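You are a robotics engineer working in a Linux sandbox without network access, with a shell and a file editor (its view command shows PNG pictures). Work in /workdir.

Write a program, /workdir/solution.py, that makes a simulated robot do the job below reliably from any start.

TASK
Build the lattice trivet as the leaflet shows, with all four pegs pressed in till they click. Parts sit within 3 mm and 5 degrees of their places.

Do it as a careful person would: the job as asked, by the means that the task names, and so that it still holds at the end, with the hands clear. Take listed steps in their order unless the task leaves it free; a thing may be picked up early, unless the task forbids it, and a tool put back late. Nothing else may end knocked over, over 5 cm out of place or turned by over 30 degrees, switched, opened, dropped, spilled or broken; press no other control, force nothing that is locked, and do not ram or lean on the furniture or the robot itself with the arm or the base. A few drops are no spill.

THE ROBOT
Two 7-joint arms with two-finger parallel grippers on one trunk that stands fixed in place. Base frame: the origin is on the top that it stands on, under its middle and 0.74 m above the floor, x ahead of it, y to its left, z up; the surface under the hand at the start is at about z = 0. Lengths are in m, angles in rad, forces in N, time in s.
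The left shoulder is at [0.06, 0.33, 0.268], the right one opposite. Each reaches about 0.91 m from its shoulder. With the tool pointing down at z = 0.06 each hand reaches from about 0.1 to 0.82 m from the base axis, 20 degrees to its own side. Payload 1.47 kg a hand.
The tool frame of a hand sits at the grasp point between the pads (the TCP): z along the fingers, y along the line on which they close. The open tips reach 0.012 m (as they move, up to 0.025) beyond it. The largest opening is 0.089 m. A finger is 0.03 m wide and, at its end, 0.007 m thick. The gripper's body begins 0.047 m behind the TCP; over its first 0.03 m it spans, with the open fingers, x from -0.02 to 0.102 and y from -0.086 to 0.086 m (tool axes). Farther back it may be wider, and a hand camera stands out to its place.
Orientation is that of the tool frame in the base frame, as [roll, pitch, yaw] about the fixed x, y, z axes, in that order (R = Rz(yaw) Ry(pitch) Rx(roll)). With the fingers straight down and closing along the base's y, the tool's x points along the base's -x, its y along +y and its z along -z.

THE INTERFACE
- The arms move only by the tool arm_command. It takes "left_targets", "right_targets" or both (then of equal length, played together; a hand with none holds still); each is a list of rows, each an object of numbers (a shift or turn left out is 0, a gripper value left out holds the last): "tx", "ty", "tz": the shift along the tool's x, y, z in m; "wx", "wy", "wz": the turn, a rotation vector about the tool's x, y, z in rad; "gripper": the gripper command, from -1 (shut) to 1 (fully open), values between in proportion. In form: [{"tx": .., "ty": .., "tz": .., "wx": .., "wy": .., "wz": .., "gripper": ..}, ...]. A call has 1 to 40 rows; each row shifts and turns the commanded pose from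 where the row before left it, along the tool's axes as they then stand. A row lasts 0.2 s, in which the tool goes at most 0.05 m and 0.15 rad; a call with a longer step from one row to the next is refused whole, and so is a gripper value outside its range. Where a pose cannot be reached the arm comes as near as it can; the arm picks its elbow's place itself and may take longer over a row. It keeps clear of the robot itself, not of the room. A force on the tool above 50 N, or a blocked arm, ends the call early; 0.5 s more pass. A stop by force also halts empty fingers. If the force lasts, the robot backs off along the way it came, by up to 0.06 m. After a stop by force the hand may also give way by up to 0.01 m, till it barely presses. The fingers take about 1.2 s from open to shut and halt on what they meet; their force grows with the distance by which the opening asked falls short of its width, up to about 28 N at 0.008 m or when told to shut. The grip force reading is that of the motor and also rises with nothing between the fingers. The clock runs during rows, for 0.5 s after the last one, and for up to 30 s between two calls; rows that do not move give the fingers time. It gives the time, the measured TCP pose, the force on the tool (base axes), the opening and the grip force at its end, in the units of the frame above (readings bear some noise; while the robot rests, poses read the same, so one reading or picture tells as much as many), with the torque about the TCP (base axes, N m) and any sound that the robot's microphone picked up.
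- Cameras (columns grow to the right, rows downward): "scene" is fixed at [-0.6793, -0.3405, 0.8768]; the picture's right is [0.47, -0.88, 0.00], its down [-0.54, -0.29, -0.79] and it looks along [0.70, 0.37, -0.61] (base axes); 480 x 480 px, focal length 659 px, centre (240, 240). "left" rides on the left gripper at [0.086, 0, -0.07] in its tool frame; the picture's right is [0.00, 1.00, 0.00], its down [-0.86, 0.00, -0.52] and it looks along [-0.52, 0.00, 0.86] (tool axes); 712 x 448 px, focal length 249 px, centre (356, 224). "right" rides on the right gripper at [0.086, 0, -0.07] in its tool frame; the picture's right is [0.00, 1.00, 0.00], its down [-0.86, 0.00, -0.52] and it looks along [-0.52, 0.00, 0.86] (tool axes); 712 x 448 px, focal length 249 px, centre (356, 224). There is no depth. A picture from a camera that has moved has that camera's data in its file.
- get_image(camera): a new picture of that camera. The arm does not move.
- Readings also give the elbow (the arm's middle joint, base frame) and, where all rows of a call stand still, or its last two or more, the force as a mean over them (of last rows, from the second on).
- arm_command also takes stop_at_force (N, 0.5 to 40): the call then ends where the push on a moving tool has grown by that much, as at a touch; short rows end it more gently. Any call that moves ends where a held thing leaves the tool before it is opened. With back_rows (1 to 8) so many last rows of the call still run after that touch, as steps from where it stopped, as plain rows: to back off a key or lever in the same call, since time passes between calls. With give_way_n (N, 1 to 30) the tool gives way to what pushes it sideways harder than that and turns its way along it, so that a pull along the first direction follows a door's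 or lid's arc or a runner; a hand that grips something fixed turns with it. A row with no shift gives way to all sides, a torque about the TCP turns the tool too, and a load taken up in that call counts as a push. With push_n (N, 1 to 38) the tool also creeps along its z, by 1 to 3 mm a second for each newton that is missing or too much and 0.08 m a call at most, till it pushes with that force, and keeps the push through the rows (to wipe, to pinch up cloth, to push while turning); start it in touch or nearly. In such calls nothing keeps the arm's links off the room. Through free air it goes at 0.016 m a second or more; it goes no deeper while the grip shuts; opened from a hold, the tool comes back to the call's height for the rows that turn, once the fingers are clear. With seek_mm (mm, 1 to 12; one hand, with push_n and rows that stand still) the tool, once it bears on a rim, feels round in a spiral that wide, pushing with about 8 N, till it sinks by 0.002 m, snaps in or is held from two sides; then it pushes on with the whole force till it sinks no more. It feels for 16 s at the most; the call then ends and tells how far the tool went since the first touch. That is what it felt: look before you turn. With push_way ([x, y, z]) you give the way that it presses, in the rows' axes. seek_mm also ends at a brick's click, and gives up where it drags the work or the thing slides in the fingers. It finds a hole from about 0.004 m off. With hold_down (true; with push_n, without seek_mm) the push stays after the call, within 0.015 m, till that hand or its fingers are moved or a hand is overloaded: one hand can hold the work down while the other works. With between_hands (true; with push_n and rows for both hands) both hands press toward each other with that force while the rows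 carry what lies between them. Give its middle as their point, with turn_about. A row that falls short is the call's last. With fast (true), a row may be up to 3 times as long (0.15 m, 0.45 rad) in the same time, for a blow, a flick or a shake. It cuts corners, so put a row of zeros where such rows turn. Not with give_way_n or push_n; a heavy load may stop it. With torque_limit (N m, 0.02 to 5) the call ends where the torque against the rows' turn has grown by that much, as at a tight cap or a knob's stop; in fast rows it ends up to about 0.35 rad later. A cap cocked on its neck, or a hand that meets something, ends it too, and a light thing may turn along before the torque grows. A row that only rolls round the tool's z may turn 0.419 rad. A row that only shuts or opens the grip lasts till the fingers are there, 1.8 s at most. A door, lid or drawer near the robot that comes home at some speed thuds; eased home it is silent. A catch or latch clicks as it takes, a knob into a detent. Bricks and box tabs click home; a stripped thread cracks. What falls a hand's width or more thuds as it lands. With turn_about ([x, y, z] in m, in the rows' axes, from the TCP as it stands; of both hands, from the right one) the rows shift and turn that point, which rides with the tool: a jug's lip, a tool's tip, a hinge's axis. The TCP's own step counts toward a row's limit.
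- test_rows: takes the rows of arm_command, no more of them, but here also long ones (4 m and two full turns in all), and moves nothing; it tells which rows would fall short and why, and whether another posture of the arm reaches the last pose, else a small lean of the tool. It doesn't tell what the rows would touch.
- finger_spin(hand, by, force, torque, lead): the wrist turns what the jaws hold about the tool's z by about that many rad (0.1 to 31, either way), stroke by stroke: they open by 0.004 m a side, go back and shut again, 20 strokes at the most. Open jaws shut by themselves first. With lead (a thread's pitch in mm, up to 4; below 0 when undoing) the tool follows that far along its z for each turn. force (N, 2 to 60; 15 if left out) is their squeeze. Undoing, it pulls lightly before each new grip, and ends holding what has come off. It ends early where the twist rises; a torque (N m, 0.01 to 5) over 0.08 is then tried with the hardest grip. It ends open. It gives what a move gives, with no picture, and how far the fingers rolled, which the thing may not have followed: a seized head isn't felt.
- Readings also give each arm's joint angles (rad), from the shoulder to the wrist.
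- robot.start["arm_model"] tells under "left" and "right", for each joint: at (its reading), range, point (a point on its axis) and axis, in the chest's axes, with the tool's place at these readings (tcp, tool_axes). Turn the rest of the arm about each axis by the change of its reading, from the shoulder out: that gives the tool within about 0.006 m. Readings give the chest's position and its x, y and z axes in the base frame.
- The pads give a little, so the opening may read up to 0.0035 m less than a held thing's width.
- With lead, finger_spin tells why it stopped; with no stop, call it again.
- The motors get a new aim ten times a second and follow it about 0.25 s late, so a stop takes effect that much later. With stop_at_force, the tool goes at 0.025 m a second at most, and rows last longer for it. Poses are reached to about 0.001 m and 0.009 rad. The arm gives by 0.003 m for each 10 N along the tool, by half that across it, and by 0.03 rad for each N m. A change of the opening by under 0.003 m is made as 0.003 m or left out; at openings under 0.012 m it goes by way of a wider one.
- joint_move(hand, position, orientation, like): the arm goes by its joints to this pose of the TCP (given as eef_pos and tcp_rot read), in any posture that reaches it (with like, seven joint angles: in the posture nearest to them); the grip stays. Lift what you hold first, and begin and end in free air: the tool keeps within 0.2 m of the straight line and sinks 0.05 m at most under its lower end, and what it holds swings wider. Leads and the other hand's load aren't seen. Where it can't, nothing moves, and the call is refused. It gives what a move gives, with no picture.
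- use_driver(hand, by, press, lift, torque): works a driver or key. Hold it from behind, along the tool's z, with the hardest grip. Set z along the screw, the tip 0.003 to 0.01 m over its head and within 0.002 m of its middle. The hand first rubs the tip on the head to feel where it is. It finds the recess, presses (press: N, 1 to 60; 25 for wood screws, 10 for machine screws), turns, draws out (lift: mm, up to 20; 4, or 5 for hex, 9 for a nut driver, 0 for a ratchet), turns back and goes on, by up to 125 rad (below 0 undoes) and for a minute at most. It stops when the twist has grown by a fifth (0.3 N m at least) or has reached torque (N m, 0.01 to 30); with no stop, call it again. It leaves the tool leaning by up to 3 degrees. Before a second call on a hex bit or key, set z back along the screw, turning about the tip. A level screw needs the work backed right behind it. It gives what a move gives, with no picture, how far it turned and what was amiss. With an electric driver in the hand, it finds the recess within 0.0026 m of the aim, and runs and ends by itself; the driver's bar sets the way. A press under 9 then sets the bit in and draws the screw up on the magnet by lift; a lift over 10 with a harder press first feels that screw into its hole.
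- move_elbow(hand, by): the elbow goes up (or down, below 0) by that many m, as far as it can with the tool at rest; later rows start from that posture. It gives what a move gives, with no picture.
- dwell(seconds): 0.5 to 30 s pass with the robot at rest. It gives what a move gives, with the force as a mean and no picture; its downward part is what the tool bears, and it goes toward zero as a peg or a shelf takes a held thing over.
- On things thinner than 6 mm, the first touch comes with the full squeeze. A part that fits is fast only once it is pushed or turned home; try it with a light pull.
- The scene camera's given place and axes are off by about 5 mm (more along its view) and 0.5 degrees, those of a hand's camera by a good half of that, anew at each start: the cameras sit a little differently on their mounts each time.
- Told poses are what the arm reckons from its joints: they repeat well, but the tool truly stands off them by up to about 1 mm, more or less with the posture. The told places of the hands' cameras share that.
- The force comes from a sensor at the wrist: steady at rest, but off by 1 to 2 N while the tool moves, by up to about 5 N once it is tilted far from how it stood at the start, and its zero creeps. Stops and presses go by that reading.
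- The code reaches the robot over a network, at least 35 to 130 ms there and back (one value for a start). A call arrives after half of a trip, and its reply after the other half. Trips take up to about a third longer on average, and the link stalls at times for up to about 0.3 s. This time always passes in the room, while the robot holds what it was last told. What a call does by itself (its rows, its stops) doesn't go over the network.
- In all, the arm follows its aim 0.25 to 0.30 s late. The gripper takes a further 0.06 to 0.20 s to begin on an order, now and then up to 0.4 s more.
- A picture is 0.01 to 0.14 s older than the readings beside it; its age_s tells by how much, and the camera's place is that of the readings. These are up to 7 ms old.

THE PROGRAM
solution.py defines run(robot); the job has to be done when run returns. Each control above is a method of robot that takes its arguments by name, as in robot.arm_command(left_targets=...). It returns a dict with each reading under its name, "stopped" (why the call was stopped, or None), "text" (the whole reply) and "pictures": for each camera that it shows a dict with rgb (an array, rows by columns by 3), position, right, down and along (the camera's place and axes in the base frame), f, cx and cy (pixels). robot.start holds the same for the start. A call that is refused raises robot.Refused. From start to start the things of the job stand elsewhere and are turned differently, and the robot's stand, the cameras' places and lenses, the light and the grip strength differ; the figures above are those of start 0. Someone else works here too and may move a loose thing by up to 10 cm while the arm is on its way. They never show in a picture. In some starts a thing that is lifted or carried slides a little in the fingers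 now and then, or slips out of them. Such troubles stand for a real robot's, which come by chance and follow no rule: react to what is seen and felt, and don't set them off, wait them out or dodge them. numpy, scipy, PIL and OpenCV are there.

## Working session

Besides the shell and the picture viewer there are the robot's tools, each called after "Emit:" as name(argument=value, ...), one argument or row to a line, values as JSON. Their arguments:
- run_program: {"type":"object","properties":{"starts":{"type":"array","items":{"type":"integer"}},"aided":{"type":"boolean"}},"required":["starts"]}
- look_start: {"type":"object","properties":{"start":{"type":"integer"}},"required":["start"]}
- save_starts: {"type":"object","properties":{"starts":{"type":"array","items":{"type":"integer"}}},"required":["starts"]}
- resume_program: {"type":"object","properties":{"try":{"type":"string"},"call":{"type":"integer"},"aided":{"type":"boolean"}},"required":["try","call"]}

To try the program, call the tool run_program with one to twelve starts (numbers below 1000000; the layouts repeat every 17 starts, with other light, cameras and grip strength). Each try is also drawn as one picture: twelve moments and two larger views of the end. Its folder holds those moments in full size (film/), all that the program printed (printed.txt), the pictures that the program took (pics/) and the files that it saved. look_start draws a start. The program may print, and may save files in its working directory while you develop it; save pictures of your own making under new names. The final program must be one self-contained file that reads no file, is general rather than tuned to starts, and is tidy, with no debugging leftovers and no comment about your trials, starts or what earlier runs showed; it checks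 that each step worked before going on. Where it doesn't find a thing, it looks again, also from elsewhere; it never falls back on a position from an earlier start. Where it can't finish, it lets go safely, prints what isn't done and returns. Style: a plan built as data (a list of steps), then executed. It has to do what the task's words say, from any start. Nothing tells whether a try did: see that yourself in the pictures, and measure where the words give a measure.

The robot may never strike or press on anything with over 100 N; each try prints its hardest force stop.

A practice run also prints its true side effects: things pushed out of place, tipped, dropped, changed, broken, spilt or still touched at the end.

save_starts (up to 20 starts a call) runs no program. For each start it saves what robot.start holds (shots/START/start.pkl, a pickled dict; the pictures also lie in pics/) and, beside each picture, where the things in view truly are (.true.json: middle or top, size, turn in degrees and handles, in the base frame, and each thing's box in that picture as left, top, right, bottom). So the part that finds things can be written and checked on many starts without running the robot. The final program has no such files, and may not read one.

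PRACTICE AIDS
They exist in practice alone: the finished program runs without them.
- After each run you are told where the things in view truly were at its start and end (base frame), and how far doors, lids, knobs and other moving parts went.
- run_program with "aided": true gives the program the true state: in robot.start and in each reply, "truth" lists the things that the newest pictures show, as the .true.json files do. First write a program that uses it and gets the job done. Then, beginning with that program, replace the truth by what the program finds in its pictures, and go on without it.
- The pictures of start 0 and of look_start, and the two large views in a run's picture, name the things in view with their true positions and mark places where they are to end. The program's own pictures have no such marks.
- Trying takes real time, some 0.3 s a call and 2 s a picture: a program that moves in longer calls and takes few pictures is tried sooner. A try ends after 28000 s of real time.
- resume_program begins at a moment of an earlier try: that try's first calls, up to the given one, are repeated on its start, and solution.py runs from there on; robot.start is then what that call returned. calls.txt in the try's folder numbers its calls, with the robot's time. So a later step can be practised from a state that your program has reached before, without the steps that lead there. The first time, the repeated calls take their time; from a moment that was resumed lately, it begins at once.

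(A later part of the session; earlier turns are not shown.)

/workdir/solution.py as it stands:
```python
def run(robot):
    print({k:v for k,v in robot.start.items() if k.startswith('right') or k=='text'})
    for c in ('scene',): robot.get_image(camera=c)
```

```bash
cd /workdir && ls && cat build.sh && wc -l src/* && cat src/a_geometry.py src/b_vision.py
```

```text
build.sh
dev
pics
runs
shots
solution.py
src
start0
cd /workdir && cat src/[a-z]_*.py > solution.py && python -c "import ast;ast.parse(open('solution.py').read())"
  208 src/a_geometry.py
  159 src/b_vision.py
  156 src/c_finding.py
  122 src/d_kinematics.py
  146 src/e_arm.py
  330 src/f_job.py
   39 src/z_dev.py
 1160 total
"""Builds the lattice trivet: dark slats, pale slats, keeper bars, then four pegs pressed home."""
import itertools
from dataclasses import dataclass

import cv2
import numpy as np
from scipy.optimize import least_squares
from scipy.spatial.transform import Rotation

MM = 1e-3
DEG = np.pi / 180
HANDS = ("left", "right")
inv = np.linalg.inv


# ---------------------------------------------------------------- poses (4 x 4 matrices)

def pose_of(place=(0, 0, 0), axes=np.eye(3)):
    pose = np.eye(4)
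    pose[:3, :3], pose[:3, 3] = axes, place
    return pose


def turn(axis, angle):
    """Rotation matrices about x (0), y (1) or z (2), for one angle or an array of them."""
    angle = np.asarray(angle, float)
    i, j = (axis + 1) % 3, (axis + 2) % 3
    axes = np.zeros(angle.shape + (3, 3))
    axes[..., axis, axis] = 1
    axes[..., i, i] = axes[..., j, j] = np.cos(angle)
    axes[..., j, i], axes[..., i, j] = np.sin(angle), -np.sin(angle)
    return axes


def shift(x=0.0, y=0.0, z=0.0):
    return pose_of((x, y, z))


def spin(axis, angle):
    return pose_of(axes=turn(axis, angle))


def flat(x, y, z, yaw):
    return pose_of((x, y, z), turn(2, yaw))


def twist(step):
    return pose_of(step[:3], Rotation.from_rotvec(step[3:]).as_matrix())


def step_of(pose):
    return np.r_[pose[:3, 3], Rotation.from_matrix(pose[:3, :3]).as_rotvec()]


def apply(pose, points):
    return points @ pose[:3, :3].T + pose[:3, 3]


def wrap(angle):
    return (angle + np.pi) % (2 * np.pi) - np.pi


def yaw_of(pose):
    return np.arctan2(pose[1, 0], pose[0, 0])


def at_height(pose, z):
    return shift(z=z - pose[2, 3]) @ pose


def apart(one, other):
    return np.linalg.norm(one[:2, 3] - other[:2, 3])


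DOWN = pose_of(axes=np.diag([-1.0, 1.0, -1.0]))


def tool_pose(x, y, z, yaw, tilt=0.0):
    """Fingers down, the hand camera facing yaw; a tilt makes it look more steeply down."""
    return flat(x, y, z, yaw) @ spin(1, tilt) @ DOWN


# ---------------------------------------------------------------- shapes

def box(x0, x1, y0, y1, z0, z1):
    """A box from its bounds in mm, as its lowest and highest corner in m."""
    return np.sort([[x0, y0, z0], [x1, y1, z1]], axis=0) * MM


def corners(bounds):
    return np.array(list(itertools.product(*bounds.T)))


def grid_in(bounds, spacing):
    ticks = [np.linspace(a, b, int(np.ceil((b - a) / spacing)) + 1) for a, b in bounds.T]
    return np.array(list(itertools.product(*ticks)))


def box_distance(boxes, points):
    """Distance of each point from the nearest box, below zero inside."""
    out = np.abs(points[:, None] - boxes.mean(1)) - (boxes[:, 1] - boxes[:, 0]) / 2
    return (np.linalg.norm(np.maximum(out, 0), axis=2) + np.minimum(out.max(2), 0)).min(1)


def behind(boxes, eye, points):
    """Which points the boxes hide from the eye."""
    ray = points - eye
    ray = np.where(np.abs(ray) < 1e-9, 1e-9, ray)[:, None]
    one, two = (boxes[:, 0] + 0.1 * MM - eye) / ray, (boxes[:, 1] - 0.1 * MM - eye) / ray
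    enter, leave = np.minimum(one, two).max(2), np.maximum(one, two).min(2)
    return ((enter < leave) & (enter < 1) & (leave > 0)).any(1)


class Shape:
    """A union of boxes, with samples of its outer edges and of the rims (x, y, z, radius) of its holes."""

    def __init__(self, boxes, rims=(), spacing=2 * MM):
        self.boxes = np.array(boxes)
        self.bounds = np.array([self.boxes[:, 0].min(0), self.boxes[:, 1].max(0)])
        self.size = self.bounds[1] - self.bounds[0]
        points, tangents, unit = [], [], np.eye(3)
        for bounds, a, i, j in itertools.product(self.boxes, range(3), (0, 1), (0, 1)):
            u, v = (a + 1) % 3, (a + 2) % 3
            count = max(1, int((bounds[1, a] - bounds[0, a]) / spacing))
            line = np.interp(np.arange(count) + 0.5, (0, count), bounds[:, a])[:, None] * unit[a]
            line += bounds[i, u] * unit[u] + bounds[j, v] * unit[v]
            filled = sum(box_distance(self.boxes, line + (s * unit[u] + t * unit[v]) * 0.1 * MM) < 0
                         for s in (-1, 1) for t in (-1, 1))
            points.append(line[filled == 1])
            tangents.append(np.tile(unit[a], (len(points[-1]), 1)))
        ring = turn(2, np.arange(20) * np.pi / 10)
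        for *middle, radius in rims:
            points.append((middle + radius * ring[:, :, 0]) * MM)
            tangents.append(ring[:, :, 1])
        self.points, self.tangents = np.vstack(points), np.vstack(tangents)

    def edges(self, eye):
        seen = ~behind(self.boxes, eye, self.points)
        return self.points[seen], self.tangents[seen]

    def hulls(self):
        return [corners(bounds) for bounds in self.boxes]


class Turned(Shape):
    """A stack of cylinders (radius, bottom, top in mm) about the z axis."""

    def __init__(self, drums):
        super().__init__([box(-0.7 * r, 0.7 * r, -0.7 * r, 0.7 * r, low, high) for r, low, high in drums])
        self.drums = np.array(drums) * MM
        self.bounds = np.array([np.vstack(self.hulls()).min(0), np.vstack(self.hulls()).max(0)])
        self.size = self.bounds[1] - self.bounds[0]

    def hulls(self):
        ring = turn(2, np.arange(24) * np.pi / 12)[:, :, 0]
        return [np.vstack([r * ring + (0, 0, z) for z in (low, high)]) for r, low, high in self.drums]

    def edges(self, eye):
        facing = np.arctan2(eye[1], eye[0])
        points, tangents = [], []
        for r, low, high in self.drums:
            ring = turn(2, facing + np.arange(32) * np.pi / 16)
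            for z in (low, high):
                points.append(r * ring[:, :, 0] + (0, 0, z))
                tangents.append(ring[:, :, 1])
            for side in np.array([-1, 1]) * np.arccos(min(1.0, r / np.hypot(*eye[:2]))):
                heights = np.arange(low + 0.5 * MM, high, MM)[:, None]
                points.append(r * turn(2, facing + side)[:, 0] + heights * (0, 0, 1))
                tangents.append(np.tile([0.0, 0, 1], (len(heights), 1)))
        points, tangents = np.vstack(points), np.vstack(tangents)
        ray = (eye - points) / np.linalg.norm(eye - points, axis=1, keepdims=True)
        way = points[:, None] + np.geomspace(0.5 * MM, 30 * MM, 20)[:, None] * ray[:, None]
        seen = np.ones(len(points), bool)
        for r, low, high in self.drums - (0.03 * MM, 0, 0):
            seen &= ~((np.hypot(way[..., 0], way[..., 1]) < r) & (way[..., 2] > low) & (way[..., 2] < high)).any(1)
        return points[seen], tangents[seen]


def teeth(half_length):
    """The spans (mm) that the four notches leave along a slat or a wall."""
    return np.r_[-half_length, (LANES[:, None] + (-4.9, 4.9)).ravel(), half_length].reshape(-1, 2)


def frame_boxes():
    for s in (-1, 1):
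        yield from (box(77 * s, 95 * s, -95, 95, 0, 6), box(-95, 95, 77 * s, 95 * s, 0, 6),
                    box(87 * s, 95 * s, -77, 77, 0, 26), box(-95, 95, 87 * s, 95 * s, 0, 16))
        for a, b in teeth(77):
            yield from (box(77 * s, 95 * s, a, b, 0, 26), box(a, b, 77 * s, 95 * s, 0, 16))
        for t in (-1, 1):
            yield box(77 * s, 95 * s, 77 * t, 95 * t, 0, 16)


# The kit, in mm. Each shape's origin is the middle of its underside, its x runs along it.
# The frame's high walls stand at its x ends.
LANES = np.array([-48, -16, 16, 48])
HOLE = 86
LEAN = 63 * DEG
FLOOR, LOW_WALL, TOP = 6 * MM, 16 * MM, 26 * MM
SHAPES = {
    "frame": Shape(list(frame_boxes()), [(x, y, 16, 3.9) for x in (-HOLE, HOLE) for y in (-HOLE, HOLE)], 3 * MM),
    "dark": Shape([box(-86.6, 86.6, -4.5, 4.5, 0, 10)] + [box(a, b, -4.5, 4.5, 0, 20) for a, b in teeth(86.6)]),
    "pale": Shape([box(-76.6, 76.6, -4.5, 4.5, 10, 20)] + [box(a, b, -4.5, 4.5, 0, 10) for a, b in teeth(86.6)]),
    "keeper": Shape([box(-95, 95, -8.6, 8.6, 0, 10)], [(x, 0, 10, 4.0) for x in (-HOLE, HOLE)]),
    "peg": Turned([(3.5, 0, 18), (8, 18, 30)]),
    "block": Shape([box(-100, 100, -16, 16, 0, 18)]),
    "leaflet": Shape([box(-230, 230, 0, 300, -40, 0)], spacing=20 * MM),
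}


# ---------------------------------------------------------------- pictures

def tip_reach(gap):
    """How far the fingertips stand beyond the TCP at an opening."""
    return np.interp(gap, np.array([0, 13, 22, 31, 44, 89]) * MM, np.array([24.1, 25.2, 25.1, 24.8, 23.6, 12.2]) * MM)


def finger_boxes(gap):
    """Generous boxes round the fingers, in the tool's frame."""
    half, tip = gap / 2 / MM, tip_reach(gap) / MM
    return np.array([box(-wide, wide, s * (half + inner), s * (half + outer), top, low)
                     for s in (-1, 1) for wide, inner, outer, top, low in
                     ((16, -1, 10, -50, tip + 1.5), (17, 2, 22, -50, tip - 30), (18, 5, 45, -50, tip - 55))])


BASES = {"left": np.array([0.06, 0.33]), "right": np.array([0.06, -0.33])}
STAND = np.array([box(-50, 50, -25, 25, 0, 45), box(-25, 25, -50, 50, 0, 45), box(-40, 40, -40, 40, 0, 65),
                  box(-30, 30, -30, 30, 0, 110), box(-90, 80, -24, 24, 88, 115), box(-90, 30, -36, 36, 88, 115),
                  box(-60, 20, -22, 22, 110, 300), box(-130, -10, -22, 22, 300, 700)])
COLUMNS = np.array([box(15, 105, y - 45, y + 45, 0, 270) for y in (-330, 330)])


@dataclass
class Thing:
    kind: str
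    pose: np.ndarray

    @property
    def shape(self):
        return SHAPES[self.kind]


class View:
    """A hand camera's picture, prepared for measuring."""

    def __init__(self, picture, hand, tool, gap, mount):
        self.rgb = picture["rgb"]
        self.image = cv2.GaussianBlur(self.rgb.astype(np.float32), (0, 0), 0.6)
        self.log = np.log(self.image + 4)
        self.hand, self.tool, self.gap, self.f = hand, tool, gap, picture["f"]
        self.centre = np.array([picture["cx"], picture["cy"]]) - 0.5
        self.size = np.array(self.rgb.shape[1::-1])
        warmth = cv2.GaussianBlur(self.log[..., 0] - self.log[..., 2], (0, 0), 0.7)
        self.remount(mount)
        calm = np.where(self.clear, cv2.blur(warmth, (7, 7)), 9).astype(np.float32)
        table = cv2.blur(cv2.morphologyEx(calm, cv2.MORPH_OPEN, np.ones((91, 91))).clip(max=1), (31, 31))
        self.wood = np.clip((warmth - table - 0.12) / 0.16, 0, 1)

    def remount(self, mount):
        """Sets the camera's pose in the tool's frame, and masks the gripper."""
        self.camera = self.tool @ mount
        self.clear = ~self.paint([corners(b) for b in finger_boxes(self.gap)], self.tool)
        self.clear[-32:] = False

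    def project(self, points, pose=np.eye(4)):
        seen = apply(inv(self.camera) @ pose, points)
        return seen[:, :2] / np.maximum(seen[:, 2:], 5 * MM) * self.f + self.centre

    def paint(self, hulls, pose):
        mask = np.zeros(self.size[::-1], np.uint8)
        for hull in hulls:
            outline = cv2.convexHull((self.project(hull, pose).clip(-3e4, 3e4) * 16).astype(np.int32))
            cv2.fillConvexPoly(mask, outline, 1, shift=4)
        return mask > 0

    def in_sight(self, pixels):
        u, v = np.rint(pixels).clip(0, self.size - 1).astype(int).T
        return ((pixels > 3) & (pixels < self.size - 4)).all(1) & self.clear[v, u]

    def hidden(self, points, things):
        """Which points (base frame) the robot's stand or the given things hide."""
        eye = self.camera[:3, 3]
        covered = behind(np.vstack([STAND, COLUMNS]), eye, points)
        for thing in things:
            back = inv(thing.pose)
            near = behind(thing.shape.bounds[None], apply(back, eye), apply(back, points))
            covered[near] |= behind(thing.shape.boxes, apply(back, eye), apply(back, points[near]))
        return covered

    def edges(self, thing, others):
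        """The thing's visible edge samples: their points, pixels and normals in the picture."""
        points, tangents = thing.shape.edges(apply(inv(thing.pose), self.camera[:3, 3]))
        pixels = self.project(points, thing.pose)
        seen = self.in_sight(pixels) & ~self.hidden(apply(thing.pose, points), others)
        points, pixels = points[seen], pixels[seen]
        along = self.project(points + tangents[seen] * 0.1 * MM, thing.pose) - pixels
        return points, pixels, along[:, ::-1] * (-1, 1) / (np.linalg.norm(along, axis=1, keepdims=True) + 1e-9)

    def outline(self, thing, others):
        """The edge samples on the thing's silhouette, with their normals pointing out."""
        points, pixels, normals = self.edges(thing, others)
        mask = self.paint(thing.shape.hulls(), thing.pose).astype(np.float32)
        side = sample(mask, pixels - 2 * normals) - sample(mask, pixels + 2 * normals)
        rim = np.abs(side) > 0.7
        return points[rim], pixels[rim], normals[rim] * np.sign(side[rim])[:, None]


def sample(image, pixels):
    if pixels.size == 0:
        return np.zeros(pixels.shape[:-1] + image.shape[2:])
    grid = pixels.reshape(len(pixels), -1, 2).astype(np.float32)
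    values = cv2.remap(image, grid[..., 0], grid[..., 1], cv2.INTER_LINEAR, borderMode=cv2.BORDER_REPLICATE)
    return values.reshape(pixels.shape[:-1] + image.shape[2:])


def find_edges(image, pixels, normals, radius):
    """Offset and strength of the edge across each pixel: any edge in a colour image, a fall in a plain one."""
    steps = np.arange(-radius - 1, radius + 1.01, 0.5)
    line = pixels[:, None] + steps[:, None] * normals[:, None]
    aside = (normals[:, ::-1] * (-1, 1))[:, None]
    values = sum(sample(image, line + k * aside) for k in (-1, 0, 1)) / 3
    fall = values[:, :-2] - values[:, 2:]
    strength = np.linalg.norm(fall, axis=2) if fall.ndim == 3 else fall
    steps = steps[1:-1]
    best = (strength * np.exp(-0.5 * (steps / radius) ** 2)).argmax(1).clip(1, len(steps) - 2)
    before, peak, after = (strength[np.arange(len(best)), best + k] for k in (-1, 0, 1))
    fine = np.clip(0.5 * (before - after) / np.minimum(before - 2 * peak + after, -1e-6), -1, 1)
    return steps[best] + 0.5 * fine, peak


# How far a pose may be off before a fit: x, y, z, roll, pitch, yaw in the thing's own axes.
ON_TABLE = np.array([20 * MM, 20 * MM, 1 * MM, 0.2 * DEG, 0.2 * DEG, 10 * DEG])
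AFLOAT = np.array([20 * MM, 20 * MM, 5 * MM, 1 * DEG, 1 * DEG, 10 * DEG])
COARSE, FINE = (12, 9, 6, 4), (3, 2, 1.5, 1.5)


def fit(thing, views, radii, slack, others=()):
    """Moves the thing till its edges lie on those in the views; wide searches use its outline against the table."""
    step = np.zeros(6)
    for radius in radii:
        now, matches = Thing(thing.kind, thing.pose @ twist(step)), []
        for view in views:
            coarse = radius > FINE[0]
            points, pixels, normals = view.outline(now, others) if coarse else view.edges(now, others)
            offsets, strength = find_edges(view.wood if coarse else view.image, pixels, normals, radius)
            good = strength > (0.12 if coarse else 4)
            matches.append((view, points[good], (pixels + offsets[:, None] * normals)[good], normals[good]))

        def misses(x):
            pose = thing.pose @ twist(x)
            return np.concatenate([((v.project(p, pose) - q) * n).sum(1) for v, p, q, n in matches])

        scale = radius / 4
        for _ in range(4):
            miss = misses(step)
            slope = np.column_stack([(misses(step + d) - miss) / 1e-6 for d in np.eye(6) * 1e-6])
            weight = 0.2 / (scale ** 2 + miss ** 2)
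            step = step - np.linalg.solve(slope.T * weight @ slope + np.diag(slack ** -2.0),
                                          slope.T * weight @ miss + step / slack ** 2)
    return Thing(thing.kind, thing.pose @ twist(step))


def support(thing, view, others=()):
    """The share of the thing's visible edges that the picture bears out, and how many there are."""
    _, pixels, normals = view.edges(thing, others)
    offsets, strength = find_edges(view.image, pixels, normals, 2)
    return ((np.abs(offsets) < 0.7) & (strength > 4)).sum() / max(len(pixels), 1), len(pixels)
```

```bash
cd /workdir && cat src/c_finding.py src/d_kinematics.py
```

```text
# ---------------------------------------------------------------- finding things

CELL = 3 * MM
TABLE_AREA = np.array([[-0.2, -0.5], [0.8, 0.8]])


def table_map(views, area, z, layer):
    """What most views agree on at height z over the area, for a layer of the pictures (0 to 1)."""
    x, y = np.meshgrid(*(np.arange(a, b, CELL) for a, b in area.T))
    points = np.column_stack([x.ravel(), y.ravel(), np.full(x.size, z)])
    votes = np.full((len(views), len(points)), 2, np.float32)
    for vote, view in zip(votes, views):
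        pixels = view.project(points)
        ray = points - view.camera[:3, 3]
        seen = view.in_sight(pixels) & (np.hypot(ray[:, 0], ray[:, 1]) < -1.8 * ray[:, 2])
        vote[:] = sample(layer(view), pixels.reshape(*x.shape, 2)).ravel()
        seen[seen & (vote < 0.5)] &= ~view.hidden(points[seen & (vote < 0.5)], ())
        vote[~seen] = 2
    votes.sort(axis=0)
    count = (votes < 2).sum(0)
    return np.where(count > 0, votes[count // 4, np.arange(len(points))], 0.2).astype(np.float32).reshape(x.shape)


def footprint_peaks(evidence, area, footprint, least):
    """The places and turns at which a footprint (boxes) stands out in a table map, best first."""
    reach = int(np.linalg.norm(np.abs(footprint).max((0, 1))[:2]) / CELL) + 6
    x, y = np.meshgrid(*[np.arange(-reach, reach + 1) * CELL] * 2)
    distance = box_distance(footprint + [[0, 0, -1], [0, 0, 1]], np.c_[x.ravel(), y.ravel(), 0 * x.ravel()])
    inner, outer = distance < 0, (distance > 4 * MM) & (distance < 12 * MM)
    kernel = (inner / inner.sum() - outer / outer.sum()).reshape(x.shape).astype(np.float32)
    yaws = np.arange(0, 180, 3)
    scores = np.array([cv2.filter2D(evidence, -1, cv2.warpAffine(
        kernel, cv2.getRotationMatrix2D((reach, reach), -float(yaw), 1), x.shape), borderType=cv2.BORDER_CONSTANT)
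        for yaw in yaws])
    best = scores.max(0)
    rows, columns = np.nonzero((best >= cv2.dilate(best, np.ones((11, 11)))) & (best > least))
    return [(best[r, c], flat(*(area[0] + np.array([c, r]) * CELL), 0, yaws[scores[:, r, c].argmax()] * DEG))
            for r, c in sorted(zip(rows, columns), key=lambda at: -best[at])]


def is_dark_wood(thing, view):
    """The dark wood is redder than the rest of the kit, in any light."""
    pixels = view.project(grid_in(thing.shape.bounds * (0.8, 0, 0) + (0, 0, 9 * MM), 3 * MM), thing.pose)
    pixels = pixels[view.in_sight(pixels) & (sample(view.wood, pixels) > 0.9)]
    if len(pixels) < 5:
        return None
    plain = view.log[view.clear & (view.wood == 0)][::20]
    red, green, blue = (sample(view.log, pixels) - np.median(plain - plain[:, 1:2], axis=0)).T
    return np.median(red - green) > 0.46 * np.median(red - blue)


def best_views(thing, views):
    """The views that show most of the thing, from near and from above."""
    def worth(view):
        ray = apply(inv(thing.pose), view.camera[:3, 3])
        points = thing.shape.points[::7]
        seen = view.in_sight(view.project(points, thing.pose)) & ~view.hidden(apply(thing.pose, points), ())
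        return seen.mean() ** 4 * abs(view.camera[2, 3]) / np.linalg.norm(ray) ** 2
    return sorted(views, key=worth, reverse=True)


def locate(guess, view, others=()):
    """Fits a roughly known wooden thing in a view; gives the fit's support and the thing."""
    best = (0.0, guess)
    for slide in (0, -16 * MM, 16 * MM):
        thing = fit(Thing(guess.kind, guess.pose @ shift(slide)), [view], COARSE[1:] + FINE, ON_TABLE, others)
        share, count = support(thing, view, others)
        best = max(best, (share * (count > 60), thing), key=lambda found: found[0])
        if guess.kind == "frame":
            break
    return best


def overlaps(one, other):
    """Whether two things would share a good part of their room."""
    points = apply(inv(other.pose) @ one.pose, grid_in(one.shape.bounds, 10 * MM))
    return (box_distance(other.shape.bounds[None], points) < 3 * MM).mean() > 0.12


def find_wood(views, wanted, known=(), area=TABLE_AREA):
    """Finds wooden things on the table, up to the wanted number of each kind, beside the known ones."""
    evidence = table_map(views, area, 9 * MM, lambda view: view.wood)
    guesses = []
    for kind in wanted:
        for score, pose in footprint_peaks(evidence, area, SHAPES[kind].boxes, 0.4)[:24]:
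            for yaw in (0, np.pi / 2) if kind == "frame" else (0,):
                guess = Thing(kind, pose @ spin(2, yaw))
                if any(overlaps(guess, thing) for thing in known):
                    continue
                checks = [locate(guess, view, known) for view in best_views(guess, views)[:2]
                          if kind == "frame" or is_dark_wood(guess, view) == (kind == "dark")]
                if checks:
                    share, thing = max(checks, key=lambda check: check[0])
                    guesses.append((share + 0.3 * score, thing))
    found = []
    for merit, thing in sorted(guesses, key=lambda guess: -guess[0]):
        if merit > 0.76 and sum(other.kind == thing.kind for other in found) < wanted[thing.kind] \
                and not any(overlaps(thing, other) for other in [*known, *found]):
            found.append(thing)
    return found


def true_mount(mount, frame, views):
    """A hand camera's pose in the tool's frame, refined from the frame as it is seen from several sides."""
    seen = [inv(view.camera) @ fit(frame, [view], COARSE + FINE, AFLOAT * (1, 1, 2, 1, 1, 1)).pose for view in views]

    def misses(x):
        place = frame.pose @ flat(*x[6:])
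        each = [step_of(inv(place) @ view.tool @ mount @ twist(x[:6]) @ pose) / np.repeat([0.7 * MM, 0.15 * DEG], 3)
                for view, pose in zip(views, seen)]
        return np.concatenate(each + [x[:6] / np.repeat([4 * MM, 0.5 * DEG], 3), [place[2, 3] / MM]])

    return mount @ twist(least_squares(misses, np.zeros(10), x_scale=MM, loss="soft_l1", f_scale=2).x[:6])


def raised_points(views):
    """Points that stand clear above the table, from features that two views share."""
    sift, matcher = cv2.SIFT_create(contrastThreshold=0.02), cv2.BFMatcher()
    features = []
    for view in views:
        keys, marks = sift.detectAndCompute(cv2.cvtColor(view.rgb, cv2.COLOR_RGB2GRAY), view.clear.astype(np.uint8))
        if len(keys) > 10:
            lens = np.array([[view.f, 0, view.centre[0]], [0, view.f, view.centre[1]], [0, 0, 1]])
            features.append((view, lens @ inv(view.camera)[:3], np.array([key.pt for key in keys]), marks))
    found = [np.zeros((0, 3))]
    for (one, lens1, at1, marks1), (two, lens2, at2, marks2) in itertools.combinations(features, 2):
        pairs = np.array([(a.queryIdx, a.trainIdx) for a, b in matcher.knnMatch(marks1, marks2, 2)
                          if a.distance < 0.8 * b.distance])
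        if len(pairs) and np.linalg.norm((one.camera - two.camera)[:3, 3]) > 0.07:
            at1, at2 = at1[pairs[:, 0]], at2[pairs[:, 1]]
            points = cv2.triangulatePoints(lens1, lens2, at1.T, at2.T)
            points = (points[:3] / points[3]).T
            miss = np.abs(one.project(points) - at1).max(1) + np.abs(two.project(points) - at2).max(1)
            inside = ((points[:, :2] > TABLE_AREA[0]) & (points[:, :2] < TABLE_AREA[1])).all(1)
            found.append(points[(miss < 3) & inside & (points[:, 2] > 0.04) & (points[:, 2] < 0.3)])
    return np.vstack(found)


def find_leaflet(views):
    """The leaning board that carries the leaflet, or None."""
    points = raised_points(views)
    best = (14, None, None)
    for yaw in np.arange(0, 360, 2) * DEG:
        axes = turn(2, yaw) @ turn(0, LEAN)
        depth = points @ axes[:, 2]
        near = np.abs(depth[:, None] - depth) < 6 * MM
        if len(points) and near.sum(1).max() > best[0]:
            best = (near.sum(1).max(), axes, points[near[near.sum(1).argmax()]])
    _, axes, points = best
    if axes is None:
        return None
    along, _, out = (points @ axes).T
    middle = axes[:, 0] * np.percentile(along, (2, 98)).mean() + axes[:, 2] * np.median(out)
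    return Thing("leaflet", pose_of(middle - axes[:, 1] * middle[2] / axes[2, 1], axes))


# ---------------------------------------------------------------- the arms' reach and room

SHOULDER_Z = 0.268
UPPER_ARM, FOREARM, WRIST = np.array([[0.0525, 0, 0.293], [-0.0776, 0, 0.3426], [-0.076, 0, 0.2468]])
LOWEST = np.array([-3.054, -2.024, -3.054, -0.052, -3.054, -1.658, -3.054])
HIGHEST = np.array([3.054, 2.059, 3.054, 3.159, 3.054, 3.106, 3.054])
MIRROR = {"left": np.array([-1, 1, -1, 1, -1, 1, -1]), "right": np.ones(7)}
FIXED = np.vstack([STAND, COLUMNS, [box(-20, 140, y - 80, y + 80, 200, 340) for y in (-330, 330)],
                   [box(0, 120, y - 60, y + 60, 0, 15) for y in (-330, 330)]])
GRIPPER = np.vstack([grid_in(bounds, 35 * MM) for bounds in (
    box(40, 102, -17, 17, -100, -65), box(-25, 25, -55, 55, -130, -30), box(-48, -48, -15, 15, -115, -80),
    box(-15, 15, -25, 25, -10, 25), box(-35, 35, -35, 35, -250, -160))])


def postures(hand, tool):
    """Joint angles that put the tool at a pose, sampled along the arm's self-motion."""
    a7 = np.linspace(-3.05, 3.05, 163)
    wrist_axes = tool[:3, :3] @ turn(2, np.pi - a7)
    back = np.einsum("nji,nj->ni", wrist_axes, np.r_[BASES[hand], SHOULDER_Z] - tool[:3, 3] + wrist_axes @ WRIST)
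    upper, fore = np.linalg.norm(UPPER_ARM), np.linalg.norm(FOREARM)
    found = []
    with np.errstate(invalid="ignore"):
        a4 = np.arccos(((back ** 2).sum(1) - upper ** 2 - fore ** 2) / (2 * upper * fore))
        a4 += np.arcsin(UPPER_ARM[0] / upper) - np.arcsin(FOREARM[0] / fore)
        back4 = -(turn(1, -a4) @ UPPER_ARM + FOREARM)
        for side in (1, -1):
            a6 = side * np.arccos(back4[:, 2] / np.hypot(back[:, 0], back[:, 2])) - np.arctan2(back[:, 0], back[:, 2])
            back5 = np.einsum("nij,nj->ni", turn(1, a6), back)
            a5 = np.arctan2(back4[:, 1], back4[:, 0]) - np.arctan2(back5[:, 1], back5[:, 0])
            axes = wrist_axes @ turn(1, -a6) @ turn(2, -a5) @ turn(1, -a4)
            for s in (1, -1):
                found.append(np.c_[np.arctan2(s * axes[:, 1, 2], s * axes[:, 0, 2]), s * np.arccos(axes[:, 2, 2]),
                                   np.arctan2(s * axes[:, 2, 1], -s * axes[:, 2, 0]), a4, wrap(a5), wrap(a6), a7])
    joints = np.vstack(found) * MIRROR[hand]
    return joints[((joints > LOWEST) & (joints < HIGHEST)).all(1)]


def strain(joints):
    """How far postures are from the plain one, with the elbow up and no joint near its end."""
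    margin = np.minimum(joints - LOWEST, HIGHEST - joints)
    return joints[..., 2] ** 2 + joints[..., 4] ** 2 + 30 * (np.maximum(0, 0.35 - margin) ** 2).sum(-1)


def arm_points(hand, joints):
    """Points on the middle line of the arm, from the elbow to the wrist."""
    a = joints * MIRROR[hand]
    axes = turn(2, a[0]) @ turn(1, a[1]) @ turn(2, a[2])
    elbow = np.r_[BASES[hand], SHOULDER_Z] + axes @ UPPER_ARM
    axes = axes @ turn(1, a[3])
    return np.vstack([elbow, np.linspace(elbow + axes[:, 0] * FOREARM[0], elbow + axes @ FOREARM, 6)])


def follow(hand, poses, start=None):
    """The postures that take the tool along the poses, from the plainest if no start is given, and their cost."""
    track, cost = [] if start is None else [start], 0.0
    for pose in poses:
        joints = postures(hand, pose)
        if len(joints) == 0:
            return None, np.inf
        change = ((joints - track[-1]) ** 2).sum(1) if track else np.zeros(len(joints))
        best = (change + 0.05 * strain(joints)).argmin()
        track.append(joints[best])
        cost += 20 * (change[best] > 1.5)
    room = box_distance(FIXED, np.vstack([arm_points(hand, joints) for joints in track])).min() - 0.045
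    return track, cost + 0.5 * strain(np.array(track)).max() + crowding(room)


UNSAFE = 6.0


def crowding(room):
    return 40 * max(0.0, 0.04 - room) + 300 * max(0.0, 0.012 - room)


def between(poses, step, swing):
    """Poses along the straight legs from each pose to the next, without the first."""
    out = []
    for one, two in zip(poses, poses[1:]):
        leg = step_of(inv(one) @ two)
        count = max(1, int(np.ceil(max(np.linalg.norm(leg[:3]) / step, np.linalg.norm(leg[3:]) / swing) - 1e-3)))
        out += [one @ twist(leg * (i + 1) / count) for i in range(count)]
    return out


def room_along(poses, points, leaflet):
    """How near points that ride with the tool come to the robot's stand and to the leaflet."""
    poses = np.array(poses)
    swept = (points @ poses[:, :3, :3].transpose(0, 2, 1) + poses[:, None, :3, 3]).reshape(-1, 3)
    near = FIXED[((FIXED[:, 0] < swept.max(0) + 0.05) & (FIXED[:, 1] > swept.min(0) - 0.05)).all(1)]
    room = box_distance(near, swept).min() if len(near) else 1.0
    if leaflet:
        room = min(room, box_distance(leaflet.shape.boxes, apply(inv(leaflet.pose), swept)).min() - 5 * MM)
    return room


def detours(pose):
    """Poses beside this one that lie no nearer to the room's walls."""
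    middle = shift(0.25, 0.08)
    beside = [shift(*(0.12 * turn(2, k * np.pi / 4)[:, 0])) @ pose for k in range(8)]
    return [via for via in beside if apart(via, middle) < max(0.28, apart(pose, middle) - 0.05)]


def routes(start, goal, points, leaflet, lowest=0.0):
    """Ways (cost, poses) between two poses of a tool that points down: level legs, the turn on one of them."""
    short = wrap(yaw_of(goal) - yaw_of(start))
    heights = {max(lowest, z) for z in (start[2, 3], goal[2, 3])}
    found = []
    for z, swing in itertools.product(heights, (short, short - 2 * np.pi * np.sign(short))):
        one, two = at_height(start, z), at_height(goal, z)
        ways = []
        for first, last in [(one, two)] + [(via, two) for via in detours(one)] + [(one, via) for via in detours(two)]:
            middle = pose_of((first[:3, 3] + last[:3, 3]) / 2, turn(2, swing / 2) @ first[:3, :3])
            poses = [start, one, first, middle, last, two, goal]
            room = room_along([start] + between(poses, 0.05, 0.35), points, leaflet)
            length = sum(apart(a, b) for a, b in zip(poses, poses[1:]))
            ways.append((crowding(room) + length + 0.15 * abs(swing), poses[1:]))
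            if len(ways) == 1 and room > 0.04:
                break
        found += sorted(ways, key=lambda way: way[0])[:2]
    return sorted(found, key=lambda way: way[0])
```

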